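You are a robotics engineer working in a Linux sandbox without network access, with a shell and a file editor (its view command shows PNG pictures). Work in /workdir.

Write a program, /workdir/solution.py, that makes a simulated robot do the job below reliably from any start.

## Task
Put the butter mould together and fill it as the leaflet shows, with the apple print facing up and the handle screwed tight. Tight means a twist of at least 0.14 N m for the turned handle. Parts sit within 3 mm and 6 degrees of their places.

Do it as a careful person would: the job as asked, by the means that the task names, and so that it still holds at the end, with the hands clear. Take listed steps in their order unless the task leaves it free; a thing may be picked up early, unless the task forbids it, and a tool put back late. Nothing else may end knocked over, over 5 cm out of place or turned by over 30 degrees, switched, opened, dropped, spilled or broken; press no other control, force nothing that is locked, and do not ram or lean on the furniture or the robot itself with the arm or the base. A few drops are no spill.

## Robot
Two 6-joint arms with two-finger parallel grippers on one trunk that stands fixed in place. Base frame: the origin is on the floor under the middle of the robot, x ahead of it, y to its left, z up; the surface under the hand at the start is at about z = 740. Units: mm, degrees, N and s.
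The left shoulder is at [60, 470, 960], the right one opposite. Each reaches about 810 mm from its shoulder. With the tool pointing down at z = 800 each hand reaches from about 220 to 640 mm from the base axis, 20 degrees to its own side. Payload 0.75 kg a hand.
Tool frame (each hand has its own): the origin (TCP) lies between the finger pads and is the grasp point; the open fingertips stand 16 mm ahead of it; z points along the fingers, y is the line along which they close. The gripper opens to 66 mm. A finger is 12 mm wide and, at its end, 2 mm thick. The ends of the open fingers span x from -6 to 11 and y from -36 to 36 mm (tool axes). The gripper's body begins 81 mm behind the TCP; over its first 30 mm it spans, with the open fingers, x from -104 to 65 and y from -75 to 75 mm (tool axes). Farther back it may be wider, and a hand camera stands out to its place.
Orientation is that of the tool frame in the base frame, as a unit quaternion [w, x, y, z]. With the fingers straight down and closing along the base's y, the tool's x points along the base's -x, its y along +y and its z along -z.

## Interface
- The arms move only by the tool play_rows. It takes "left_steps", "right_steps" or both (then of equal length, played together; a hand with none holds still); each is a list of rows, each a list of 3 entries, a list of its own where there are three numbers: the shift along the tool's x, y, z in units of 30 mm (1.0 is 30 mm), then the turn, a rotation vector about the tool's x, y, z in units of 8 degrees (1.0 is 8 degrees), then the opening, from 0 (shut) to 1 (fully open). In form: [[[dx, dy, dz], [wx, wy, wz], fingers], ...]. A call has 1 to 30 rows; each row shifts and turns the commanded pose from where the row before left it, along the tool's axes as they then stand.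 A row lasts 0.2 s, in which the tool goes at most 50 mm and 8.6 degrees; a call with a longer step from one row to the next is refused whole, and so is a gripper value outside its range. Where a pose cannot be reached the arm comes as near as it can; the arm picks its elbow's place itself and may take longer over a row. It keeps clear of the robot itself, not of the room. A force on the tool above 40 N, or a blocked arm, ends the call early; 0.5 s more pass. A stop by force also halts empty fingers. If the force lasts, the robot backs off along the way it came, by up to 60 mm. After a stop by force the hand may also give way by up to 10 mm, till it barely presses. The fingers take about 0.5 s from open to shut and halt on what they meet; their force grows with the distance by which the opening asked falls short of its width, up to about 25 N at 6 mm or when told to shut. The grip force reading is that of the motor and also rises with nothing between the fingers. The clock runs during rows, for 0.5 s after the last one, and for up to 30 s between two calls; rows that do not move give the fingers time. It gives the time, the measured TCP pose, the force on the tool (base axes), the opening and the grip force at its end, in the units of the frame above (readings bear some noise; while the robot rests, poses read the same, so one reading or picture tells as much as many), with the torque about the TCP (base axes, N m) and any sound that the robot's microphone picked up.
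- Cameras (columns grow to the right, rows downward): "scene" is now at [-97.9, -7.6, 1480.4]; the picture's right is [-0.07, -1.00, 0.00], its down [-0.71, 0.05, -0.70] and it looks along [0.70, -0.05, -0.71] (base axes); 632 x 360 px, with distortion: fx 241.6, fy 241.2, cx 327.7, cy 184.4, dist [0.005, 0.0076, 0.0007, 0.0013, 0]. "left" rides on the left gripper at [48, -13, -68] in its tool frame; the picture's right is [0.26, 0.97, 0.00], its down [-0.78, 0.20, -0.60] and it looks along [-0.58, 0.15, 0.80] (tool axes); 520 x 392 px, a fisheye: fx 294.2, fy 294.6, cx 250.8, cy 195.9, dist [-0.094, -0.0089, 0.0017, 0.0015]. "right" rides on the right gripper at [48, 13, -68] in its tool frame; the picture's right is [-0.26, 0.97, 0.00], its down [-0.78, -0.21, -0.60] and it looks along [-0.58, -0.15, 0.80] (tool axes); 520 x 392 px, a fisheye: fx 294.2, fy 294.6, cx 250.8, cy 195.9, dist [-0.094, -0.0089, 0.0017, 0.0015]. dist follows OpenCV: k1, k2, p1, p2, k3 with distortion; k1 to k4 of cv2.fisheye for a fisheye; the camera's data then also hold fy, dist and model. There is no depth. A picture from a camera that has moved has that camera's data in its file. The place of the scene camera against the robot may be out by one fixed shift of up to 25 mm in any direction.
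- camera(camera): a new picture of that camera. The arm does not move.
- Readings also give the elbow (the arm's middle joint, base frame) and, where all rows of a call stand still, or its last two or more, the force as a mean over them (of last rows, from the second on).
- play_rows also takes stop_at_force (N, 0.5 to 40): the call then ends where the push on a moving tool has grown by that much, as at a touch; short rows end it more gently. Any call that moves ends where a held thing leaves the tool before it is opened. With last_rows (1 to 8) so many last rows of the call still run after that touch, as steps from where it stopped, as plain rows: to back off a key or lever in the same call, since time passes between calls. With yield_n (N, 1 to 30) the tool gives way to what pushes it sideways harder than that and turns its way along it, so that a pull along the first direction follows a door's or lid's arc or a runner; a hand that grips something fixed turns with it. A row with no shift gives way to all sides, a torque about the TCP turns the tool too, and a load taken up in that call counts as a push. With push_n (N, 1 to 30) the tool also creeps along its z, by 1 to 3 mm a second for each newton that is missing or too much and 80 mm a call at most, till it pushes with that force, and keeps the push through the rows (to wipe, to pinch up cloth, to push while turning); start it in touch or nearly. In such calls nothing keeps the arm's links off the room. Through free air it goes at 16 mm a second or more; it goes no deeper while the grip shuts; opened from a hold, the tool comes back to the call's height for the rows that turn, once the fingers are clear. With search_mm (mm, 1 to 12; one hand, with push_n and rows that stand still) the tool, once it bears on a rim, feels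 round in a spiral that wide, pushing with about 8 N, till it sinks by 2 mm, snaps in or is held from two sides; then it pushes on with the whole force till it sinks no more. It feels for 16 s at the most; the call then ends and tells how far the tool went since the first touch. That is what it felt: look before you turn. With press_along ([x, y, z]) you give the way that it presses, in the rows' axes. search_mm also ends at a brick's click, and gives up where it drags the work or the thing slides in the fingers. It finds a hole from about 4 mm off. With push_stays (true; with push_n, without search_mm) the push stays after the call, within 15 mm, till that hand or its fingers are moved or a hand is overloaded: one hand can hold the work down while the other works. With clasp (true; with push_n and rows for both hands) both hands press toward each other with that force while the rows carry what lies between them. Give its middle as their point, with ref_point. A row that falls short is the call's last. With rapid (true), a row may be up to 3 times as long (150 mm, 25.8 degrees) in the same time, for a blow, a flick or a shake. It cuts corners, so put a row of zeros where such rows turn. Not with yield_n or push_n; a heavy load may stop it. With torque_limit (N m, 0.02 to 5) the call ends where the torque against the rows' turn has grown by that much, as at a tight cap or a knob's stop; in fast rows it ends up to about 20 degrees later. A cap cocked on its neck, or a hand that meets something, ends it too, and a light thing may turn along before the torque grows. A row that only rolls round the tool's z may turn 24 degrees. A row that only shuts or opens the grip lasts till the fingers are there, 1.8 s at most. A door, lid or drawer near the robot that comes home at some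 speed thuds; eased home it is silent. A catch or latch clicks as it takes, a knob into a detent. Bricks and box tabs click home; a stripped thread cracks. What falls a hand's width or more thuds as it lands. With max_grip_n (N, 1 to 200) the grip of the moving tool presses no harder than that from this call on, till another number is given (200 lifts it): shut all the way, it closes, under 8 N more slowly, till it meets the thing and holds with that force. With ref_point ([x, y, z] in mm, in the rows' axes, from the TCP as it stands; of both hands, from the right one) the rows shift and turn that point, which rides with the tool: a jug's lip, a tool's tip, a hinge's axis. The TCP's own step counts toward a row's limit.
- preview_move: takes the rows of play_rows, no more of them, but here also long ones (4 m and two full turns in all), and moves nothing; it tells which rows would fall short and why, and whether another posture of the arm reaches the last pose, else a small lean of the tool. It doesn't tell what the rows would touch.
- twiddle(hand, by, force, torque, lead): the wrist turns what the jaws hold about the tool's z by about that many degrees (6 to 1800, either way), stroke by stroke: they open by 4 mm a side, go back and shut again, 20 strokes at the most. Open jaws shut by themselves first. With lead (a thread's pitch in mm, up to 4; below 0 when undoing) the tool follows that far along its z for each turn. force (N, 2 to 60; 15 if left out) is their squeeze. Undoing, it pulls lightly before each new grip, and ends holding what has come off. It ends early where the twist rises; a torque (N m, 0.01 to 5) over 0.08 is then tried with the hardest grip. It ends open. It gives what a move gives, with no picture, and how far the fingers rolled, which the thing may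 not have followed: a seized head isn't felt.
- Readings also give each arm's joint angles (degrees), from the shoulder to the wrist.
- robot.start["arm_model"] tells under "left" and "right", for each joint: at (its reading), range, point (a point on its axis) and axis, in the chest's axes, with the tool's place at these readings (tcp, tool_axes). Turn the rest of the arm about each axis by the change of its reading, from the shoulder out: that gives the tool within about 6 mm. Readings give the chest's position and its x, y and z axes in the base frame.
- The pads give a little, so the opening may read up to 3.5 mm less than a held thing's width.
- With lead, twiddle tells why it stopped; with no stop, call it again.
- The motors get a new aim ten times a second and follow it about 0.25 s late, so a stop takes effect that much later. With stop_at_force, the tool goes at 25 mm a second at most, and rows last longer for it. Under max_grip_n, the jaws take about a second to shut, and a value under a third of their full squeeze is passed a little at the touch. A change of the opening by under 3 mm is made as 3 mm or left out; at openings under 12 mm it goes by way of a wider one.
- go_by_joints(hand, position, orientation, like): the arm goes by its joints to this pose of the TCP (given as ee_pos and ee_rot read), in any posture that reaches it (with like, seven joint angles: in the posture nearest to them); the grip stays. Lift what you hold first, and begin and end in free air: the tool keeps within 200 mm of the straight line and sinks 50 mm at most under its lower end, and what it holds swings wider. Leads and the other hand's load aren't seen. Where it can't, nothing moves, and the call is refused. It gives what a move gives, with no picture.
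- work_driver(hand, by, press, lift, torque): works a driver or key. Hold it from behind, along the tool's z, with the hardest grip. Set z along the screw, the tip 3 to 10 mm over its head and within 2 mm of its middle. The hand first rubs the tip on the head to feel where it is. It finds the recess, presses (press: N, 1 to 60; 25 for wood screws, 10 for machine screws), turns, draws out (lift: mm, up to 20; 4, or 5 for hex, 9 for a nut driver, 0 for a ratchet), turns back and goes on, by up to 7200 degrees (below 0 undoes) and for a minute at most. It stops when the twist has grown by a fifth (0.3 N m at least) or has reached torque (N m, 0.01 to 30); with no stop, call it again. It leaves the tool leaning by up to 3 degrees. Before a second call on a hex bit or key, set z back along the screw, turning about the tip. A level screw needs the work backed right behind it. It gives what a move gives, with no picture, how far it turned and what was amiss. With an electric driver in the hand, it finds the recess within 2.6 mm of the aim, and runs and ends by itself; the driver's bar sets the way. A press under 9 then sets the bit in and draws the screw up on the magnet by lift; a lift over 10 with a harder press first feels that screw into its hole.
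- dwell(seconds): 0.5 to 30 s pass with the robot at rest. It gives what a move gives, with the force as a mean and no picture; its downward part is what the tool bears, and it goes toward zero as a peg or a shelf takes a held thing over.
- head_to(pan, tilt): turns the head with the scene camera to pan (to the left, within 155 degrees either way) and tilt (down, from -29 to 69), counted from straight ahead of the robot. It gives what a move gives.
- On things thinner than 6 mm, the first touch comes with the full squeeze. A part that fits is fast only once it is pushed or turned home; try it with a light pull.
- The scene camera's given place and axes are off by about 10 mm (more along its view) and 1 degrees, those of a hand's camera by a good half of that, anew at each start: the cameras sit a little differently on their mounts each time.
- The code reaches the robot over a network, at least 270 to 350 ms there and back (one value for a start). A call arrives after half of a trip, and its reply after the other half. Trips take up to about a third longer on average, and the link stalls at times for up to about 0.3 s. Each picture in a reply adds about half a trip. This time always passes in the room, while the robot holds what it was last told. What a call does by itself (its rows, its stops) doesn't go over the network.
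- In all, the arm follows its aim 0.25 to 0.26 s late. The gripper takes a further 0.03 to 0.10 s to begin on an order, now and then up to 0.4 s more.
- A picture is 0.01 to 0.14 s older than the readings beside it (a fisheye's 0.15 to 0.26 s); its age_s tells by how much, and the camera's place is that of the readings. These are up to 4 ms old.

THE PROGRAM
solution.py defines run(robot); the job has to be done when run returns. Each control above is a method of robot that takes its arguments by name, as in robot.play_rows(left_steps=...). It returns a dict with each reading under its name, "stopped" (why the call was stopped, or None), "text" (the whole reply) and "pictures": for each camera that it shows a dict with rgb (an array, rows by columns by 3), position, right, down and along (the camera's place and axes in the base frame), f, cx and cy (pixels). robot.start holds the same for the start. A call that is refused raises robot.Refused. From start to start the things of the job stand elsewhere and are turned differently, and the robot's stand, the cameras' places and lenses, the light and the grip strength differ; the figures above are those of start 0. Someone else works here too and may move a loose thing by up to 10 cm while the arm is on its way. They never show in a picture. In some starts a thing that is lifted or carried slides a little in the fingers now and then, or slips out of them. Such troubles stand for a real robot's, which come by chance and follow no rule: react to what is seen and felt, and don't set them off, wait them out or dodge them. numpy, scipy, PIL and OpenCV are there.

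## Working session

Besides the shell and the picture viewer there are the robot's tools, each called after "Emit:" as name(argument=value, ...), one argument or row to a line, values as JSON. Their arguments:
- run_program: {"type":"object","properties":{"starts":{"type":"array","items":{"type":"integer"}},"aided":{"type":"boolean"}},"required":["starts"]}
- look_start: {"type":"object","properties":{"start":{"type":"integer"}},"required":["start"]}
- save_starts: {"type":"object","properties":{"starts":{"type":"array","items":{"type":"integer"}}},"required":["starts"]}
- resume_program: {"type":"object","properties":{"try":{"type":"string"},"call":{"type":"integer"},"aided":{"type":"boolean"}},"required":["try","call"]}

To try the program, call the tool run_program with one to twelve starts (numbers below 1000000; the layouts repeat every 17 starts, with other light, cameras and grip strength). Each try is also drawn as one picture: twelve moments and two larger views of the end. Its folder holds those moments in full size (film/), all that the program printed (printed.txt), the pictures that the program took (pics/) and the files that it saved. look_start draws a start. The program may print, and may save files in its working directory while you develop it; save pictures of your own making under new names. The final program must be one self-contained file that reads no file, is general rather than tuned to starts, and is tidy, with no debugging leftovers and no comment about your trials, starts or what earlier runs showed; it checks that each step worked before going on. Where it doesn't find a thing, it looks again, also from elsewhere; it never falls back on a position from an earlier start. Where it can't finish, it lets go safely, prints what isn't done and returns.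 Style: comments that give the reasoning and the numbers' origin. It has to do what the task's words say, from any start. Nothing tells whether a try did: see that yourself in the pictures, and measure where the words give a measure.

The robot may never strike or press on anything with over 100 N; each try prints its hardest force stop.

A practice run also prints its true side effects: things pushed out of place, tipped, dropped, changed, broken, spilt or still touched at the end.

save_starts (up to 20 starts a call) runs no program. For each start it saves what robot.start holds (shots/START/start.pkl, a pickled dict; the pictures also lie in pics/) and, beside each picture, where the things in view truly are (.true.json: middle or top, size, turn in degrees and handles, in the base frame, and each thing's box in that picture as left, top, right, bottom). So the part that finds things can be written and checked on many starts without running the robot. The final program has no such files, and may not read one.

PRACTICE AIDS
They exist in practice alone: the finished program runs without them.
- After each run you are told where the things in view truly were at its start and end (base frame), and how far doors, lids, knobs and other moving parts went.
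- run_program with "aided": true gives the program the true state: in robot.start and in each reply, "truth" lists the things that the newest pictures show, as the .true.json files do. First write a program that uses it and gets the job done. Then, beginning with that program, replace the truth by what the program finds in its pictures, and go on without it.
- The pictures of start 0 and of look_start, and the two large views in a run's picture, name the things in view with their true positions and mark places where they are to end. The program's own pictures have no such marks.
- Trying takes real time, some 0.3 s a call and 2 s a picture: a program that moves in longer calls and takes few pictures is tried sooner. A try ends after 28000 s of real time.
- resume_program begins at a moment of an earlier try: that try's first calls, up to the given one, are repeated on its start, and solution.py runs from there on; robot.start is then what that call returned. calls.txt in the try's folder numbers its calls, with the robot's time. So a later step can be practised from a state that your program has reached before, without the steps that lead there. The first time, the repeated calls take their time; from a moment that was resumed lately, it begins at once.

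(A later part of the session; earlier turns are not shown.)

```bash
cd /workdir; cat src/c_vision.py src/d_world.py
```

```text
# ------------------------------------------------------------------ pictures

def white_balance(rgb):
    """Gains that take a camera's colour cast out: they give the table, the bluest thing in view, its usual colour."""
    pixels = cv2.GaussianBlur(np.asarray(rgb, np.float32), (0, 0), 1.5).reshape(-1, 3) + 1
    pixels = pixels[(pixels.sum(1) > 0.4 * np.percentile(pixels.sum(1), 75)) & (pixels.max(1) < 250)]
    redness = pixels[:, 0] / pixels[:, 2]
    table = pixels[redness < 1.1 * np.percentile(redness, 5)]
    return np.float32([0.87, 1.0, 1.07] / np.median(table / table[:, 1:2], 0))


class Picture:
    """One camera picture with its lens model and the colour maps that the search works on."""

    def __init__(self, data, gains, arm=None):
        self.arm, self.joints = arm, arm and arm.q.copy()
        self.focal, self.centre = np.array([data["f"], data["fy"]]), np.array([data["cx"], data["cy"]])
        self.lens, self.fisheye = data["dist"], data["model"] == "fisheye"
        self.rgb = cv2.GaussianBlur(np.asarray(data["rgb"], np.float32) * gains, (0, 0), 0.6)
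        self.size = np.array(self.rgb.shape[1::-1])
        self.blocked = self.rgb.max(2) < 6  # the black corners of a fisheye; the robot is added later
        r, g, b = cv2.split(self.rgb)
        # Warmth is counted from the blue table's own, which varies with the light: then slate
        # shows 0.12, the racks 0.19, wood and butter over 0.28. Green tells butter from wood.
        warmth, green = (r - b) / (r + b + 20), (g - b) / np.maximum(r - b, 10)
        blue = warmth[warmth < -0.04]
        warmth = warmth - (np.median(blue) if blue.size > 0.03 * r.size else -0.11)
        table, warm, yellow = 1 - ramp(warmth, 0.03, 0.08), ramp(warmth, 0.17, 0.3), ramp(green, 0.57, 0.68)
        bright = self.rgb.max(2) / np.percentile(self.rgb.max(2), 75)
        self.maps = {"wood": warm * (1 - yellow), "butter": warm * yellow, "table": table,
                     "grey": (1 - table) * (1 - ramp(warmth, 0.22, 0.34)),
                     "dark": (1 - warm) * (1 - ramp(bright, 0.4, 0.65)), "shade": np.log(self.rgb.mean(2) + 12) * 3}
        self.slopes = {}

    def project(self, P):
        """Pixels of points given in the camera's axes (OpenCV's two lens models)."""
        k, xy = self.lens, P[..., :2]
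        if self.fisheye:
            r = np.hypot(P[..., 0], P[..., 1]) + 1e-9
            angle = np.minimum(np.arctan2(r, P[..., 2]), 1.4)
            xy = xy * (angle * np.polyval([*k[3::-1], 1], angle ** 2) / r)[..., None]
        else:
            xy = xy / np.maximum(P[..., 2:], 1.0)
            r = np.minimum((xy * xy).sum(-1, keepdims=True), 9.0)
            xy = xy * (1 + r * (k[0] + r * k[1]) + 2 * (xy @ [k[3], k[2]])[..., None]) + r * [k[3], k[2]]
        return xy * self.focal + self.centre

    def sample(self, image, uv, outside=0.0):
        """The image's values at pixels of shape (..., n, 2)."""
        grid = uv.reshape(-1, uv.shape[-2], 2).astype(np.float32)
        values = cv2.remap(image, grid, None, cv2.INTER_LINEAR, borderValue=(outside,) * 4)
        return values.reshape(uv.shape[:-1] + image.shape[2:])

    def clear(self, uv):
        """Which pixels lie well inside the picture and are not covered by the robot."""
        i = np.clip(uv, 0, self.size - 1).astype(int)
        return ((uv > 5) & (uv < self.size - 6)).all(-1) & ~self.blocked[i[..., 1], i[..., 0]]

    def slope(self, name, blur):
        """Gradient of a colour map, scaled so that a full step gives 1 at any blur."""
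        if (name, blur) not in self.slopes:
            gy, gx = np.gradient(cv2.GaussianBlur(self.maps[name].astype(np.float32), (0, 0), blur))
            self.slopes[name, blur] = np.dstack([gx, gy]) * np.float32(2.5 * np.hypot(blur, 0.8))
        return self.slopes[name, blur]

    def find_edges(self, uv, normal, spread):
        """How far along each normal the likeliest edge lies, in pixels, and how sure it is (0 to 1)."""
        k = np.arange(-int(2.5 * spread) - 2.5, int(2.5 * spread) + 2.6, 0.5)
        lines = uv[:, None] + k[:, None] * normal[:, None]
        along = (normal[:, ::-1] * [1, -1])[:, None]
        colours = sum(self.sample(self.rgb, lines + j * along) for j in (-1.5, -0.5, 0.5, 1.5)) / 4
        change = np.linalg.norm(colours[:, 3:] - colours[:, :-3], axis=2)
        contrast = change / (np.linalg.norm(colours[:, 3:] + colours[:, :-3], axis=2) / 2 + 30)
        before, here, after, contrast, k = change[:, :-2], change[:, 1:-1], change[:, 2:], contrast[:, 1:-1], k[2:-3] + 0.25
        sure = (here >= before) & (here > after) & (contrast > 0.025)  # 2.5 % is above the grain
        sure = sure * contrast ** 2 / (contrast ** 2 + 0.06 ** 2)
        best = np.arange(len(uv)), (sure * np.exp(-0.5 * (k / spread) ** 2)).argmax(1)
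        between = 0.25 * (before - after)[best] / np.minimum((before - 2 * here + after)[best], -1e-6)
        return k[best[1]] + np.clip(between, -0.25, 0.25), sure[best]


class Sighting:
    """The edges of a shape that a picture should show when the shape has pose T in the camera's axes."""

    def __init__(self, picture, shape, T, others=()):
        self.picture, self.shape = picture, shape
        columns = shape.outline(inv(T)[:3, 3])
        P = apply(T, np.vstack([columns[0], shape.skin]))
        seen = picture.clear(picture.project(P)) & (P[:, 2] > 0.35 * np.linalg.norm(P, axis=1))
        n = len(columns[0])
        for other, U in others:
            i = np.nonzero(seen[:n] if other is shape and U is T else seen)[0]
            seen[i] = ~other.hides(inv(U)[:3, 3], apply(inv(U), P[i]))
        self.points, self.along, self.out, self.edge = (c[seen[:n]] for c in columns)
        span = np.linalg.norm(picture.project(apply(T, self.points + self.along)) - picture.project(apply(T, self.points)), axis=1)
        self.weight = np.where(self.out.any(1), 1.0, shape.inner) * np.minimum(span / 4, 1)  # points under 4 pixels apart tell the same
        self.skin, self.in_view = shape.skin[seen[n:]], seen[n:].mean()

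    def linearise(self, T):
        """Pixels and normals of the edge points, and how the pixels move with a small step of T."""
        P, R, project = apply(T, self.points), T[:3, :3], self.picture.project
        uv = project(P)
        move = np.stack([(project(P + 0.01 * R[:, i]) - uv) / 0.01 for i in range(3)], -1)
        normal = unit(np.einsum("nij,nj->ni", move, self.along))[:, ::-1] * [1, -1]
        normal *= np.where(np.einsum("ni,nij,nj->n", normal, move, self.out) < 0, -1, 1)[:, None]
        return uv, normal, np.concatenate([move, np.radians(np.cross(self.points[:, None], move))], -1)

    def search(self, T, cov, random, by_colour):
        """The step from T, drawn from its covariance, that lays the edges best on the picture's.

        Against the table the part's colour leads it best; wood on wood shows in shade only.
        """
        picture, colour = self.picture, self.shape.colour
        values, vectors = np.linalg.eigh(cov)
        root, x = vectors * np.sqrt(np.maximum(values, 0)), np.zeros(6)
        pick = np.argsort(random.random(len(self.points)) / self.weight)[:160]
        rim = self.out[pick].any(1)
        _, normal, J = (c[pick] for c in self.linearise(T))
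        spread = np.sqrt(((J @ root) ** 2).sum((1, 2)).mean())
        draws = random.normal(size=(int(np.clip(150 * spread, 300, 2500)) * (1 if by_colour else 2), 6)) * 1.2
        for blur in [b for b in ((8, 4, 2) if by_colour else (2,)) if b < 0.6 * spread] + [2, 1, 1, 1]:
            steps = draws @ root.T
            R = Rotation.from_rotvec(steps[:, 3:], degrees=True).as_matrix()
            uv = picture.project(apply(T, self.points[pick] @ R.transpose(0, 2, 1) + steps[:, None, :3]))
            # Across the silhouette the part's colour has to end; inner edges only change in shade.
            score = np.clip(-(picture.sample(picture.slope(colour, blur), uv) * normal).sum(-1), -0.3, 0.8) * rim * by_colour
            if blur <= 2:
                score = score + 0.6 * np.tanh(np.abs((picture.sample(picture.slope("shade", blur), uv) * normal).sum(-1)) * 2)
            elite = draws[np.argsort(0.004 * (draws ** 2).sum(1) - np.average(score, 1, np.sqrt(self.weight[pick])))[:20]]
            x = root @ elite[0]
            scatter = (random.normal(size=(280, 20)) @ (elite - elite.mean(0))) / 7
            draws = np.vstack([elite, elite[random.integers(10, size=280)] + scatter
                               + random.normal(size=(280, 6)) * 0.3 * blur / max(spread, 1)])
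        return x

    def refine(self, T, cov, x):
        """Gauss-Newton from step x. Gives the step, the picture's information on it and the share of edges found."""
        for spread in (2.0, 1.4, 1.0, 1.0):
            uv, normal, J = self.linearise(T @ step(x))
            J = np.einsum("ni,nij->nj", normal, J)
            offset, sure = self.picture.find_edges(uv, normal, spread)
            offset, previous = offset + J @ x, x
            for _ in range(3):
                miss = offset - J @ x
                weight = sure / (1 + (miss / (0.6 * spread)) ** 2) ** 2 * self.weight
                # An edge's points share its error (about 0.3 pixel), so a long edge counts little more than a short one.
                weight /= 0.3 ** 2 * (2 + 0.5 * np.bincount(self.edge, weight)[self.edge])
                information, pull = J.T @ (J * weight[:, None]), J.T @ (weight * offset)
                x = cov @ np.linalg.solve(np.eye(6) + information @ cov, pull)
        found = np.minimum(2 * sure, 1) * (np.abs(offset - J @ x) < 1.1)
        share = np.average(found, weights=self.weight)
        return x, information, pull, share * ramp(self.colour_share(T @ step(x)), 0.2, 0.7)

    def colour_share(self, T):
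        """The share of the part's surface that shows its colour."""
        uv = self.picture.project(apply(T, self.skin))
        return self.picture.sample(self.picture.maps[self.shape.colour], uv[None]).mean() if len(uv) else 1.0


# ----------------------------------------------------------------- estimator
# The arms read several degrees off, and the fits leave about a millimetre of play. So one Kalman
# filter carries everything that is uncertain: each arm's joint offsets, each camera's mount and
# each part's pose, as a tree of frames. Every picture corrects all of them together.

class Frame:
    """A pose relative to a parent frame (None: the room), with six uncertain numbers."""

    def __init__(self, world, parent, local, sigma):
        self.world, self.parent, self.local = world, parent, local
        self.slot = slice(len(world.cov), len(world.cov) + 6)
        world.frames.append(self)
        world.cov = np.pad(world.cov, (0, 6))
        world.cov[self.slot, self.slot] = np.diag(np.square(sigma))

    def pose(self):
        return self.local if self.parent is None else self.parent.pose() @ self.local

    def own_motion(self):
        return adjoint(self.pose())

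    def motion(self):
        """How this frame moves in the room with each of the filter's numbers."""
        G = np.zeros((6, len(self.world.cov))) if self.parent is None else self.parent.motion()
        G[:, self.slot] = self.own_motion()
        return G

    def relative(self, other):
        """How this frame moves against another (None: the room), in its own axes."""
        return adjoint(inv(self.pose())) @ (self.motion() - (0 if other is None else other.motion()))

    def correct(self, x):
        self.local = self.local @ step(x)

    def loosen(self, sigma, keep=1.0, axes=None):
        """Adds uncertainty along the given axes (a pose in the room); keep is the share of the old error that stays."""
        A = np.eye(6) if axes is None else adjoint(inv(self.pose()) @ axes)
        F, cov = A @ np.diag(np.ones(6) * keep) @ np.linalg.inv(A), self.world.cov
        cov[self.slot] = F @ cov[self.slot]
        cov[:, self.slot] = cov[:, self.slot] @ F.T
        cov[self.slot, self.slot] += A @ np.diag(np.square(sigma)) @ A.T

    def set_pose(self, T):
        self.local = T if self.parent is None else inv(self.parent.pose()) @ T

    def attach(self, parent):
        """From now on this frame moves with another one."""
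        T, F = self.pose(), np.eye(len(self.world.cov))
        F[self.slot] = self.relative(parent)
        self.world.cov = F @ self.world.cov @ F.T
        self.parent = parent
        self.set_pose(T)

    def rides_on(self, other):
        return self is other or (self.parent is not None and self.parent.rides_on(other))

    def group(self):
        """The bodies that move with this frame, itself first if it is one."""
        return sorted((b for b in self.world.bodies if b.rides_on(self)), key=lambda b: b is not self)


class Joints(Frame):
    """The end of an arm; its uncertain numbers are the offsets of the six joint readings."""

    def __init__(self, world, parent, side, q):
        super().__init__(world, parent, chain(side, q)[0], [1.0, 0.8, 0.8, 2.5, 2.5, 2.5])
        self.side, self.q, self.offset = side, q, np.zeros(6)

    def own_motion(self):
        _, points, axes = chain(self.side, self.q + self.offset)
        return adjoint(self.parent.pose()) @ np.vstack([np.radians(np.cross(points, axes)).T, axes.T])

    def correct(self, x):
        self.offset = self.offset + x
        self.local = chain(self.side, self.q + self.offset)[0]


class Body(Frame):
    def __init__(self, world, kind, parent, local, sigma):
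        super().__init__(world, parent, local, sigma)
        self.kind, self.shape, self.home, self.lean = kind, SHAPES[kind], self.pose(), 0
        world.bodies.append(self)

    def tilt(self, lean):
        """How a board's pose changes as it tips about one edge of its foot."""
        return shift(z=0.09 * abs(lean)) @ (turn(x=lean) if self.kind == "side" else turn(y=lean))

    def set_lean(self, lean):
        self.local, self.lean = self.local @ inv(self.tilt(self.lean)) @ self.tilt(lean), lean

    def upright(self):
        """The pose without the lean, which is where shutting fingers bring a board."""
        return self.pose() @ inv(self.tilt(self.lean))

    def middle(self):
        return apply(self.pose(), self.shape.middle)

    def root(self):
        """The rack or the base that this body stands in; else the body itself."""
        return self.parent if isinstance(self.parent, Body) else self


class Linkage:
    """The frames of one arm: its foot, its joints, the tool and the camera on it."""

    # The cameras' nominal mounts, from the poses that come with their pictures.
    MOUNT = {"left": (47.362, -12.531, -67.542, -31.157, -23.953, 72.406),
             "right": (47.593, 12.637, -68.495, -25.668, -33.379, 100.801)}
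    DRIFT = np.array([0.7, 0.7, 0.7, 0.17, 0.17, 0.17])  # what fixed joint offsets leave unexplained

    def __init__(self, world, side, q):
        self.world, self.side, self.width = world, side, 66.0
        self.foot = Frame(world, None, np.eye(4), [9.0, 3.0, 2.5, 0.25, 0.35, 0.1])
        self.joints = Joints(world, self.foot, side, q)
        self.tool = Frame(world, self.joints, np.eye(4), self.DRIFT)
        self.camera = Frame(world, self.tool, step(self.MOUNT[side]), [5, 5, 5, 0.4, 0.4, 0.4])
        world.arms.append(self)

    @property
    def q(self):
        return self.joints.q

    @property
    def other(self):
        return self.world.arms[self is self.world.arms[0]]

    def moved_to(self, q):
        """Takes new joint readings. The unexplained part of the error is forgotten over some 25 degrees of travel."""
        keep = np.exp(-np.linalg.norm((q - self.q) * [1, 1, 1, 0.5, 0.5, 0.5]) / 25 - 0.01)
        self.joints.q = q
        self.joints.correct(np.zeros(6))
        self.tool.local = step(keep * unstep(self.tool.local))
        self.tool.loosen(self.DRIFT * np.sqrt(1 - keep ** 2), keep)

    def joints_for(self, T):
        """The readings at which the tool truly has pose T (or each pose of a stack)."""
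        return solve_joints(self.side, inv(self.foot.local) @ T @ inv(self.tool.local)) - self.joints.offset

    def pose_at(self, q):
        """The tool's true pose at the readings q."""
        return self.foot.local @ chain(self.side, q + self.joints.offset)[0] @ self.tool.local

    def hulls(self):
        """The arm as convex clouds of points in the room."""
        T, points = self.tool.pose(), chain(self.side, self.q)[1]
        palm = np.array([(x, y, z) for x in (-60, 0, 70) for y in (-75, 0, 75) for z in (-81, -130)])
        ball = 55 * np.vstack([np.eye(3), -np.eye(3)])
        links = [(points[0], points[2]), (points[2], points[3]), (points[3], apply(T, (0, 0, -120)))]
        return ([apply(T, h) for h in Fingers(self.width).hulls()],
                [apply(T, palm)] + [(np.linspace(a, b, 5)[:, None] + ball).reshape(-1, 3) for a, b in links])


class World:
    def __init__(self):
        self.cov, self.frames, self.bodies, self.arms = np.zeros((0, 0)), [], [], []
        self.random = np.random.default_rng(0)
        self.scene_camera, self.handled = None, collections.Counter()  # how often each kind of part was picked up
        # Maps: the table's top, where nothing unknown stands on it, and how high unknown things may be.
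        self.top, self.free, self.relief = np.ones(GRID.shape[:2], bool), np.zeros(GRID.shape[:2], bool), np.zeros(GRID.shape[:2])

    def save(self):
        return self.cov.copy(), list(self.bodies), [(f, dict(f.__dict__)) for f in self.frames]

    def restore(self, saved):
        self.cov, self.bodies, self.frames = saved[0].copy(), list(saved[1]), [f for f, _ in saved[2]]
        for frame, state in saved[2]:
            frame.__dict__.update(state)

    def camera_of(self, picture):
        """The picture's camera, with its arm set back to where it was at the time."""
        if picture.arm is None:
            return self.scene_camera
        if not np.array_equal(picture.arm.q, picture.joints):
            picture.arm.moved_to(picture.joints)
        return picture.arm.camera

    @contextlib.contextmanager
    def reviewing(self):
        """Old pictures set the arms back; this brings them up to date afterwards."""
        now = [arm.q for arm in self.arms]
        yield
        for arm, q in zip(self.arms, now):
            arm.moved_to(q)

    def mask_robot(self, picture):
        to_camera, mask = inv(self.camera_of(picture).pose()), picture.blocked.astype(np.uint8)
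        for arm in self.arms:
            fingers, rest = arm.hulls()
            for hull in fingers if arm is picture.arm else fingers + rest:
                P = apply(to_camera, hull)
                P = P[P[:, 2] > -0.2 * np.linalg.norm(P, axis=1)] if arm is picture.arm else P[P[:, 2] > 20]
                if len(P) > 2:
                    cv2.fillConvexPoly(mask, cv2.convexHull(picture.project(P).round().astype(np.int32)), 1)
        picture.blocked = cv2.dilate(mask, cv2.getStructuringElement(cv2.MORPH_ELLIPSE, (9, 9))) > 0

    def absorb(self, H, information, pull):
        """The Kalman update for a measurement of the six numbers H x, given in information form."""
        gain = self.cov @ H.T @ np.linalg.inv(np.eye(6) + information @ H @ self.cov @ H.T)
        x = gain @ pull
        cov = self.cov - gain @ information @ H @ self.cov
        self.cov = (cov + cov.T) / 2
        for frame in self.frames:
            frame.correct(x[frame.slot])

    def sighting(self, picture, shape, T, ignore=()):
        """What the picture should show of a shape at T (camera's axes), among the known bodies."""
        to_camera, others = inv(self.camera_of(picture).pose()), [(shape, T)]
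        here = apply(T, shape.middle)
        for body in self.bodies:
            U = to_camera @ body.pose()
            there = apply(U, body.shape.middle)
            apart = np.arccos(np.clip(unit(here) @ unit(there), -1, 1))
            if body not in ignore and apart < 1.6 * (shape.radius / np.linalg.norm(here) + body.shape.radius / np.linalg.norm(there)):
                others.append((body.shape, U))
        return Sighting(picture, shape, T, others)

    def match(self, picture, frame, sight, least=0.55, present=False):
        """Fits a frame's shape to the picture and, if it fits, corrects the filter.

        sight(T) gives the Sighting for a pose; present says that the thing is known to be in view.
        Returns the share of edges found; None if too little is in view.
        """
        camera = self.camera_of(picture)
        T, H = inv(camera.pose()) @ frame.pose(), frame.relative(camera)
        cov, seen = H @ self.cov @ H.T, sight(T)
        if len(seen.points) < 20:
            return None
        _, normal, J = seen.linearise(T)
        spread = np.sqrt(np.einsum("nij,jk,nik->n", J, cov, J).mean())  # in pixels
        # A search over 5 pixels and 3 mm wide can mistake one edge for another unless most of the shape is in view.
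        wide = spread > 5 and np.trace(cov[:3, :3]) + np.trace(cov[3:, 3:]) * np.radians(seen.shape.radius / 2) ** 2 > 3 ** 2
        doubtful = wide and not present
        fits = [seen.refine(T, cov, np.zeros(6))] if spread < 12 or present else []
        if spread > 1.2 and (not doubtful or seen.in_view >= 0.5):
            for by_colour in (True, False) if present else (True,):
                x = seen.search(T, cov, self.random, by_colour)
                there = sight(T @ step(x))
                if len(there.points) >= 20:
                    fits.append(there.refine(T, cov, x))
        if not fits:
            return None
        x, information, pull, share = max(fits, key=lambda fit: fit[3])
        if doubtful:
            if seen.in_view < 0.5 and share < 0.8:
                return None
            least = max(least, 0.7)
        if share >= least:
            self.absorb(H, information, pull)
            if np.abs(x).max() > 1.5:
                # A large correction is not linear in the filter's numbers: make the rest of it as well.
                H = frame.relative(camera)
                rest = unstep(inv(inv(camera.pose()) @ frame.pose()) @ T @ step(x))
                x = self.cov @ H.T @ np.linalg.solve(H @ self.cov @ H.T + 1e-6 * np.eye(6), rest)
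                for f in self.frames:
                    f.correct(x[f.slot])
        return share if share >= least else 0.0 if seen.in_view > 0.25 else None

    def in_view(self, picture, body):
        seen = self.sighting(picture, body.shape, inv(self.camera_of(picture).pose()) @ body.pose(), [body])
        return len(seen.points) >= 30 and seen.in_view > 0.15 and np.linalg.norm(self.camera_of(picture).pose()[:3, 3] - body.middle()) < 330

    def see(self, picture, body, least=0.55, present=False):
        return self.match(picture, body, lambda T: self.sighting(picture, body.shape, T, [body]), least, present)

    def follow(self, picture, body, suppose, guesses, enough):
        """Matches a body that may have moved, trying suppose(guess) for each guess until the fit is good enough.
        guesses tells by how much better each one has to fit. Returns the share of edges found."""
        before, best = self.save(), (0.0, 0.0, None)
        for guess in sorted(guesses, key=guesses.get):
            suppose(guess)
            share = self.see(picture, body, 0.55 + 1.2 * guesses[guess], present=True) or 0.0
            if share - guesses[guess] > best[0]:
                best = share - guesses[guess], share, self.save()
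            self.restore(before)
            if best[1] >= enough:
                break
        self.restore(best[2] or before)
        return best[1]

    def observe(self, picture, skip=()):
        """Matches all bodies near enough to be measured, the largest in the picture first."""
        eye = self.camera_of(picture).pose()[:3, 3]
        size = {b: b.shape.radius / np.linalg.norm(b.middle() - eye) for b in self.bodies}
        near = [b for b in self.bodies if np.linalg.norm(b.middle() - eye) < 520 and b not in skip]
        return {b: self.see(picture, b) for b in sorted(near, key=size.get, reverse=True)}
```

```bash
cd /workdir; cat src/b_shapes.py src/e_find.py
```

```text
# -------------------------------------------------------------------- shapes

class Shape:
    """A solid made of boxes (x0, x1, y0, y1, z0, z1) and turned pieces (x, y, [(z, radius), ...]).

    It keeps points along its edges, each with its piece of the edge (a vector) and the normals of the two
    faces that meet there. Rings (x, y, z, radius) are circles that show on a top face.
    chamfer(x, y, z) gives the size of the chamfer on the outer edge at that place. inner is how much
    an edge within the outline counts against the outline itself: little where the edges are rounded.
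    """

    def __init__(self, colour, boxes=(), turned=(), rings=(), chamfer=lambda x, y, z: 0.0, inner=0.5):
        self.colour, self.inner = colour, inner
        self.boxes = np.array([[b[0::2], b[1::2]] for b in boxes], float).reshape(-1, 2, 3)
        self.turned = [(np.array([x, y], float), np.array(profile, float)) for x, y, profile in turned]
        blocks = [[[*(c - p[:, 1].max()), p[0, 0]], [*(c + p[:, 1].max()), p[-1, 0]]] for c, p in self.turned]
        self.blocks = np.concatenate([self.boxes, np.reshape(blocks, (-1, 2, 3))])
        self.low, self.high = self.blocks[:, 0].min(0), self.blocks[:, 1].max(0)
        self.middle, self.radius = (self.low + self.high) / 2, np.linalg.norm(self.high - self.low) / 2
        edges = [e for box in self.boxes for e in self._box_edges(box, chamfer)]
        for centre, profile in self.turned:
            line = np.vstack([[profile[0, 0], 0], profile, [profile[-1, 0], 0]])
            normals = unit(np.diff(line, axis=0)[:, ::-1] * [-1, 1])
            edges += [self._ring(*centre, z, r, a, b) for (z, r), a, b in zip(profile, normals, normals[1:])]
        edges += [self._ring(*ring, (1, 0), (1, 0)) for ring in rings]
        self.edge = np.concatenate([np.full(len(e[0]), i) for i, e in enumerate(edges)])
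        self.points, self.along, self.face_a, self.face_b, self.convex = map(np.concatenate, zip(*edges))
        self.skin = self._skin()

    def _box_edges(self, box, chamfer):
        signs = np.array([(1, 1), (1, -1), (-1, 1), (-1, -1)])
        for axis, i, j in itertools.product(range(3), (0, 1), (0, 1)):
            d, u, v = np.roll(np.eye(3), -axis, axis=0)
            length = (box[1] - box[0]) @ d - 2
            n = max(int(length / 3.7) + 1, min(int(length / 1.1), 8))  # short edges fix a board's place along its length
            P = np.outer(box[0] @ d + 1 + length * (np.arange(n) + 0.5) / n, d) + box[i] * u + box[j] * v
            # Of the four quarters round a real edge, one (convex) or three (concave) are solid.
            solid = np.stack([self._in_boxes(P + 0.2 * (s * u + t * v)) for s, t in signs], 1)
            P, solid = P[solid.sum(1) % 2 == 1], solid[solid.sum(1) % 2 == 1]
            convex = solid.sum(1) == 1
            out = np.where(convex[:, None], -signs[solid.argmax(1)], signs[solid.argmin(1)])
            a, b, d, size = out[:, :1] * u, out[:, 1:] * v, np.tile(d * length / n, (len(P), 1)), (chamfer(*P.T) * convex)[:, None]
            cut, slant = size[:, 0] > 0, unit(a + b)
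            yield P - size * b, d, a, np.where(cut[:, None], slant, b), convex
            yield [column[cut] for column in (P - size * a, d, slant, b, convex)]

    @staticmethod
    def _ring(x, y, z, radius, normal_a, normal_b):
        n = 24 if radius > 8 else 12
        angle = np.arange(n) * 2 * np.pi / n
        out, up = np.c_[np.cos(angle), np.sin(angle), np.zeros(n)], np.array([0.0, 0.0, 1.0])
        a, b = (rise * up + outward * out for rise, outward in (normal_a, normal_b))
        return [x, y, z] + radius * out, np.cross(up, out) * radius * 2 * np.pi / n, a, b, np.ones(n, bool)

    def _in_boxes(self, P):
        return ((P[:, None] > self.boxes[:, 0]) & (P[:, None] < self.boxes[:, 1])).all(2).any(1)

    def _skin(self):
        """Points spread through the solid, a little under its surface, for colour and clearance tests."""
        grids = [np.stack(np.meshgrid(*(np.linspace(a + 2, b - 2, int((b - a) / 12) + 2) for a, b in box.T)), -1)
                 for box in self.boxes]
        for centre, profile in self.turned:
            for z in np.linspace(profile[0, 0] + 2, profile[-1, 0] - 2, 5):
                grids.append(self._ring(*centre, z, np.interp(z, *profile.T) - 2, (0, 1), (0, 1))[0])
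        return np.vstack([g.reshape(-1, 3) for g in grids])

    def outline(self, eye):
        """Edge points that face the eye: place, piece of edge, outward direction (on the silhouette), edge number."""
        view = eye - self.points
        sees_a, sees_b = (self.face_a * view).sum(1) > 0, (self.face_b * view).sum(1) > 0
        out = unit(np.cross(self.along, view))
        out *= (np.sign((out * (self.face_a + self.face_b)).sum(1)) * (sees_a != sees_b))[:, None]
        keep = np.where(self.convex, sees_a | sees_b, sees_a & sees_b) & ((sees_a != sees_b) | (self.inner > 0))
        parts = [(self.points[keep], self.along[keep], out[keep], self.edge[keep])]
        for centre, profile in self.turned:
            for (z0, r0), (z1, r1) in zip(profile, profile[1:]):
                slope, t = (r1 - r0) / (z1 - z0), np.array([[0.2], [0.5], [0.8]])
                grazing = (r0 + slope * (eye[2] - z0)) / np.linalg.norm(eye[:2] - centre)
                for sign in (1, -1) if abs(grazing) < 1 else ():
                    angle = np.radians(heading(eye[:2] - centre)) + sign * np.arccos(grazing)
                    u = np.array([np.cos(angle), np.sin(angle)])
                    parts.append((np.c_[centre + (r0 + (r1 - r0) * t) * u, z0 + (z1 - z0) * t],
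                                  np.tile(np.r_[slope * u, 1] * (z1 - z0) / 3, (3, 1)), np.tile(unit(np.r_[u, -slope]), (3, 1)),
                                  np.full(3, self.edge[-1] + len(parts))))
        return [np.concatenate(column) for column in zip(*parts)]

    def hides(self, eye, P):
        """Which of the points lie behind the solid, seen from the eye."""
        far = np.linalg.norm(P - eye, axis=1)
        ray = (P - eye) / far[:, None] + 1e-9
        thin = 0.2  # lets the solid's own silhouette through
        a, b = ((corner - eye) / ray[:, None] for corner in (self.blocks[:, 0] + thin, self.blocks[:, 1] - thin))
        enter, leave = np.minimum(a, b).max(2), np.minimum(np.maximum(a, b).min(2), far[:, None] - 2.5)
        hit = (enter < leave) & (leave > 0)
        for k, (centre, profile) in enumerate(self.turned, len(self.boxes)):
            i = np.nonzero(hit[:, k])[0]
            Q = eye + ray[i] * np.linspace(enter[i, k], leave[i, k], 16)[..., None]
            inside = np.linalg.norm(Q[..., :2] - centre, axis=-1) < np.interp(Q[..., 2], *profile.T) - 0.3
            hit[i, k] = inside.any(0)
        return hit.any(1)

    def distance(self, P):
        """Distance of each point from the solid, below zero inside it."""
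        d = np.maximum(self.blocks[:, 0] - P[..., None, :], P[..., None, :] - self.blocks[:, 1])
        return (np.linalg.norm(np.maximum(d, 0), axis=-1) + np.minimum(d.max(-1), 0)).min(-1)


def both(*boxes, axis):
    """The boxes and their mirror images along x (axis 0) or y (axis 1)."""
    i = 2 * axis
    return [c for b in boxes for c in (b, (*b[:i], -b[i + 1], -b[i], *b[i + 2:]))]


def rack(length, width, slot, gap):
    """A plate with two slots, each between two rails."""
    rails = [(-length, length, y - 3, y + 3, 8, 18.7) for y in (slot - gap - 3, slot + gap + 3)]
    return Shape("grey", [(-length, length, -width, width, 0, 8)] + both(*rails, axis=1))


# Sizes measured in close pictures. Each origin is the middle of the part's foot; the bottom
# edges are eased, so they show 1 mm above it. A side's grooves face its +y.
SHAPES = {
    "base": Shape("wood", [(-108, 108, -61.7, 61.7, 1, 13.7), (-89.3, 89.3, -29.1, 29.1, 13.7, 23.3)]
                  + both((-89.3, 89.3, 42.5, 61.7, 13.7, 23.3), axis=1) + both((89.3, 108, -61.7, 61.7, 13.7, 23.3), axis=0),
                  [(x, 0, [(23.3, 3.8), (31.7, 3.8), (33, 2.5)]) for x in (-39.1, 39.1)],
                  chamfer=lambda x, y, z: 0.8 * (abs(x) < 100) * (abs(y) < 50) * (z > 23)),
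    "print": Shape("wood", [(-50.1, 50.1, -28.6, 28.6, 1, 12.3)], rings=[(x, 0, 12.3, 5.0) for x in (-39, 39)]),
    "side": Shape("wood", [(-51.25, 51.25, -6, 6, 1, 76)]
                  + both((51.25, 62.5, -6, 2.05, 1, 76), (62.5, 68.7, -6, 6, 1, 76), (68.7, 80, -6, 6, 1, 69.1),
                         (80, 88.2, -6, 6, 1, 76), axis=0),
                  chamfer=lambda x, y, z: 1.1 * (z > 75.5) * np.where(abs(x) < 51.3, y > 2.1, (abs(y) < 5.6) * (abs(abs(x) - 74) < 8))),
    "end": Shape("wood", [(-5, 5, -33, 33, 1, 65.5)], chamfer=lambda x, y, z: 0.7 * (z > 65)),
    "clamp": Shape("wood", [(-5, 5, -52.2, 52.2, 18.2, 36.4)] + both((-5, 5, 42.6, 52.2, 1, 18.2), axis=1),
                   chamfer=lambda x, y, z: 1.5 * (z > 36)),
    "butter": Shape("butter", [(-48.8, 48.8, -26.9, 26.9, 0, 44)], chamfer=lambda x, y, z: 1.6, inner=0),
    "press": Shape("wood", [(-50.3, 50.3, -28.3, 28.3, 1, 15.5)], [(0, 0, [(15.5, 3.8), (29.2, 3.8), (30, 3)])]),
    "handle": Shape("wood", turned=[(0, 0, [(0, 12.8), (4, 12.8), (10, 9.9), (14.7, 9.9), (22.4, 16.7), (36.9, 16.7), (42, 10.1)])],
                    inner=0.1),
    "slate": Shape("grey", [(-65, 65, -42, 42, 0, 7)]),
    "long rack": rack(70, 44, 28.2, 7.3),
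    "short rack": rack(30, 41, 26.3, 6.3),
}


class Fingers:
    """The two fingers at one opening, as the hand's own camera sees them (measured in its pictures)."""

    colour, inner = "dark", 0.0
    middle, radius = np.zeros(3), 40.0
    # Corners of one finger: x, distance outward from the pad's face, z.
    TIP = [(-1.3, -0.1, 16.0), (8.3, 0.0, 16.2), (8.3, 1.9, 16.4), (-1.3, 1.9, 16.0)]
    WAIST = [(-17.5, 4.2, -30.0), (15.0, 4.2, -30.0), (17.8, 21.5, -30.0), (-17.5, 21.5, -30.0)]
    ROOT = [(-32.0, 8.0, -72.0), (24.0, 8.0, -72.0), (26.0, 40.0, -72.0), (-32.0, 40.0, -72.0)]

    def __init__(self, width):
        self.width = width
        self.corners = [(np.array([self.TIP, self.WAIST, self.ROOT]) + [0, width / 2, 0]) * [1, s, 1] for s in (1, -1)]
        self.skin = np.vstack([np.linspace(tip.mean(0), waist.mean(0), 12)[1:] for tip, waist, _ in self.corners])

    def outline(self, eye):
        parts = []
        for tip, waist, _ in self.corners:
            for a, b, n in ((tip[0], waist[0], 16), (tip[0], tip[1], 3), (tip[2], (tip[2] + 2 * waist[2]) / 3, 16)):
                P = np.linspace(a, b, n + 3)[2:-1]
                out = unit(np.cross(b - a, eye - P))
                out *= np.sign((out * (P - (tip.mean(0) + waist.mean(0)) / 2)).sum(1))[:, None]
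                parts.append((P, np.tile((b - a) / n, (n, 1)), out, np.full(n, len(parts))))
        return [np.concatenate(column) for column in zip(*parts)]

    def hulls(self):
        """Points along the edges of each finger's two convex pieces."""
        return [np.linspace(c[i], c[i + 1], 6).reshape(-1, 3) for c in self.corners for i in (0, 1)]


# ------------------------------------------------------------ finding things

CELL = 4.0
GRID = np.stack(np.meshgrid(np.arange(160, 860, CELL), np.arange(-640, 640, CELL), indexing="ij"), -1)
ON_TABLE = np.array([1.0, 1.0, 0.02, 0.02, 0.02, 1.0])  # scales an uncertainty for a thing that stands level

LYING = shift(z=16.7) @ turn(y=-90) @ shift(z=-21)  # the handle on its side
COUNTS = {"base": 1, "side": 2, "end": 2, "butter": 1, "print": 1, "press": 1, "clamp": 2, "handle": 1}
RACK_SLOTS = {"side": ("long rack", [turn(z=a) @ shift(y=-28.2, z=8) for a in (0, 180)]),
              "end": ("short rack", [turn(z=a) @ shift(x=-26.3, z=8) for a in (90, 270)])}
# How far a part may be off its place in what holds it.
PLAY = {"long rack": [3, 0.6, 0.1, 0.5, 0.05, 0.4], "short rack": [0.5, 2, 0.1, 0.05, 0.5, 0.7], "base": [0.4] * 6}
# The leans at which a board comes to rest: against either rail of a rack's slot, or outward in the base's.
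LEANS = {"long rack": (0, 13, -13), "short rack": (0, 13, -13), "base": (0, 9)}


def guises(kind, count):
    """The ways in which up to so many parts of a kind may be met. Each is a group: a list of (kind, pose in the group)."""
    groups = [[(kind, LYING)]] if kind == "handle" else []
    if kind in RACK_SLOTS:
        name, slots = RACK_SLOTS[kind]
        groups += [[(name, np.eye(4))] + [(kind, T) for T in slots[:n]] for n in range(count, 0, -1)]
    return groups + [[(kind, np.eye(4))]]


def cells(P):
    """The grid cells under points, as an index."""
    i = np.clip(np.round((P[..., :2] - GRID[0, 0]) / CELL).astype(int), 0, np.array(GRID.shape[:2]) - 1)
    return i[..., 0], i[..., 1]


def votes(world, pictures, colour, height):
    """For each grid cell at a height: how many pictures show the colour there, and how many show table."""
    points, yes, no = np.dstack([GRID, np.full(GRID.shape[:2], TABLE + height)]), 0.0, 0.0
    for picture in pictures:
        P = apply(inv(world.camera_of(picture).pose()), points)
        uv = picture.project(P)
        clear = picture.clear(uv) & (P[..., 2] > 0.4 * np.linalg.norm(P, axis=-1))
        yes = yes + clear * picture.sample(picture.maps[colour], uv)
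        no = no + clear * picture.sample(picture.maps["table"], uv)
    return yes, no


def proposals(world, pictures, members, allowed, count):
    """Level poses at which a block of the group's size is filled with its colour and has table all round."""
    solids = [(SHAPES[kind], T) for kind, T in (members[1:] if "rack" in members[0][0] else members[:1])]
    corners = np.vstack([apply(T, (s.boxes if len(s.boxes) else s.blocks).reshape(-1, 3)) for s, T in solids])
    centre = (corners.min(0) + corners.max(0)) / 2 * [1, 1, 0]
    size = corners.max(0) - centre
    # The block looks the same from several sides; the group may not.
    lopsided = np.abs(sum(T[:2, 3] for _, T in members)).max() > 10
    spins = range(0, 360, 45) if members[0][1] is LYING else (0, 180) if lopsided else (0, 90) if abs(size[0] - size[1]) < 5 else (0,)
    # Seen from the robot, a low cut shows where the block begins and a high one where it ends.
    low, high = {"clamp": (0.6, 0.9), "handle": (0.35, 0.7)}.get(members[0][0], (0.25, 0.92))
    cuts = [votes(world, pictures, solids[-1][0].colour, share * size[2]) for share in (low, high)]
    yes, no = np.minimum(cuts[0][0], cuts[1][0]), np.maximum(cuts[0][1], cuts[1][1])
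    filled, empty = world.top * yes / (yes + 3 * no + 0.2), no / (no + 0.2)
    reach = int(np.hypot(*size[:2]) / CELL) + 5
    window = np.dstack(np.meshgrid(*[np.arange(-reach, reach + 1) * CELL] * 2, indexing="ij"))
    yaws, score = np.arange(0, 180, 6.0), []
    for yaw in yaws:
        d = (np.abs(window @ turn(z=yaw)[:2, :2]) - size[:2]).max(-1)
        inside, ring = 1.0 * (d < 0), 1.0 * ((d > 3) & (d < 14))
        score.append(sum(cv2.filter2D(image, -1, kernel / kernel.sum(), borderType=cv2.BORDER_CONSTANT)
                         for image, kernel in ((filled, inside), (empty, ring))) - 1)
    score, found = np.where(allowed, score, -1), []
    for _ in range(count):
        i, a, b = np.unravel_index(score.argmax(), score.shape)
        if score[i, a, b] > 0.05:
            found.append([flat(*GRID[a, b], yaws[i] + spin) @ shift(*-centre) for spin in spins])
        alike = np.abs(wrap(2 * (yaws - yaws[i]))) < (50 if reach > 12 else 360)
        score[alike, max(a - 5, 0):a + 6, max(b - 5, 0):b + 6] = -1
    return found


def map_table(world, pictures):
    """Notes where the table is bare or bears known things. Beyond that, as at the leaflet that
    leans at the back, anything is taken to rise at 60 degrees."""
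    bare = cv2.morphologyEx((votes(world, pictures, "table", 0)[1] > 0.7).astype(np.uint8), cv2.MORPH_OPEN, np.ones((3, 3)))
    if world.top.all():
        _, labels, stats, _ = cv2.connectedComponentsWithStats(cv2.morphologyEx(bare, cv2.MORPH_OPEN, np.ones((9, 9))))
        largest = (labels == 1 + stats[1:, cv2.CC_STAT_AREA].argmax()).astype(np.uint8)
        world.top = cv2.fillConvexPoly(np.zeros_like(bare), cv2.convexHull(cv2.findNonZero(largest)), 1) > 0
    level = np.dstack([GRID, np.full(GRID.shape[:2], TABLE + 10)])
    known = np.any([b.shape.distance(apply(inv(b.pose()), level)) < 25 for b in world.bodies], 0)
    world.free |= world.top & ((bare > 0) | known)
    unknown = (~world.free & ~known & (GRID[..., 0] > 450)).astype(np.uint8)
    world.relief = np.minimum(1.7 * CELL * cv2.distanceTransform(unknown, cv2.DIST_L2, 3), 200)


def hole_darkness(world, pictures, body):
    """How much darker than the rest a board is where the print board has its holes (log ratio)."""
    spots, ratios = np.array([(x, y, body.shape.boxes[0, 1, 2]) for y in (0, 18, -18) for x in (-38.8, 38.8)]), []
    for picture in pictures:
        P = apply(inv(world.camera_of(picture).pose()) @ body.pose(), spots)
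        if picture.fisheye and picture.clear(picture.project(P)).all() and np.linalg.norm(P[0]) < 480:
            shade = picture.sample(picture.maps["shade"], picture.project(P)[None])[0] / 3
            ratios.append(np.median(shade[2:]) - shade[:2].mean())
    return np.median(ratios) if ratios else 0.2


def suppose_group(world, members, T):
    """Puts the members into the world, standing on the table at about T."""
    kind, local = members[0]
    first = Body(world, kind, None, T @ local, np.zeros(6))
    # The butter may lie on its slate, or half on it.
    first.loosen({"butter": [4, 4, 4, 4, 4, 5], "handle": ON_TABLE * [4, 4, 1, 1, 1, 15]}.get(kind, ON_TABLE * [4, 4, 1, 1, 1, 5]), axes=T)
    return [first] + [Body(world, kind, first, local, PLAY[first.kind]) for kind, local in members[1:]]


def credit(world, pictures, bodies):
    """Fits supposed bodies to the pictures. Returns how well they fit (0 to 1)."""
    far = {p: np.linalg.norm(world.camera_of(p).pose()[:3, 3] - bodies[0].middle()) for p in pictures}
    fits, rack_fits, kind = [], [0.0], bodies[0].kind
    for picture in sorted(pictures, key=far.get):
        shares = [world.see(picture, body, 0.6) for body in bodies[::-1]]
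        fits += [(share, 1 / far[picture]) for share, body in zip(shares, bodies[::-1])
                 if share is not None and "rack" not in body.kind]
        rack_fits += [shares[-1] or 0.0]
        if len(fits) >= 6 or (len(fits) >= 3 and not any(share for share, _ in fits)):
            break
    P = np.vstack([apply(b.pose(), b.shape.skin) for b in bodies])
    others = [b for b in world.bodies if b not in bodies and b is not bodies[0].parent]
    if not fits or any(b.shape.distance(apply(inv(b.pose()), P)).min() < -1.5 for b in others):
        return 0.0
    shares, weights = np.array(fits).T
    score = (shares * weights).sum() / (weights.sum() + 0.25 * weights.mean())  # one picture alone proves less
    if kind in ("print", "press") and (hole_darkness(world, pictures, bodies[0]) > 0.2) != (kind == "print"):
        score *= 0.5
    return score * (0.5 if "rack" in kind and max(rack_fits) < 0.6 else 1)


def find(world, pictures, members, near=None, radius=150.0):
    """Adds the best-fitting instance of a group to the world and returns its bodies, or None."""
    allowed = world.top & (near is None or np.linalg.norm(GRID - near[:2], axis=-1) < radius)
    kind = members[0][0]
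    for body in world.bodies:
        if {kind, body.kind} != {"butter", "slate"}:
            level = np.dstack([GRID, np.full(GRID.shape[:2], min(body.middle()[2], TABLE + 30))])
            allowed &= body.shape.distance(apply(inv(body.pose()), level)) > 10
    before, best = world.save(), (0.55, None, None)
    for poses in proposals(world, pictures, members, allowed, 6):
        for T in poses:
            bodies = suppose_group(world, members, T)
            score = credit(world, pictures, bodies)
            if score > best[0]:
                best = score, bodies, world.save()
            world.restore(before)
        if best[0] > 0.8:
            break
    if best[1]:
        world.restore(best[2])
    note("find", [k for k, _ in members], best[1] and best[0], best[1] and best[1][0].middle())
    return best[1]


def find_in(world, pictures, kind, holder, local, lean=0):
    """Adds a part to the world if the pictures show it at a given place in a rack or in the mould."""
    before = world.save()
    body = Body(world, kind, holder, local, np.add(PLAY[holder.kind], [1, 1, 0.5, 1, 1, 1]))
    body.set_lean(lean)
    score = credit(world, pictures, [body])
    note("find in", kind, holder.kind, score)
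    if score < 0.65:
        world.restore(before)
    return score >= 0.65
```

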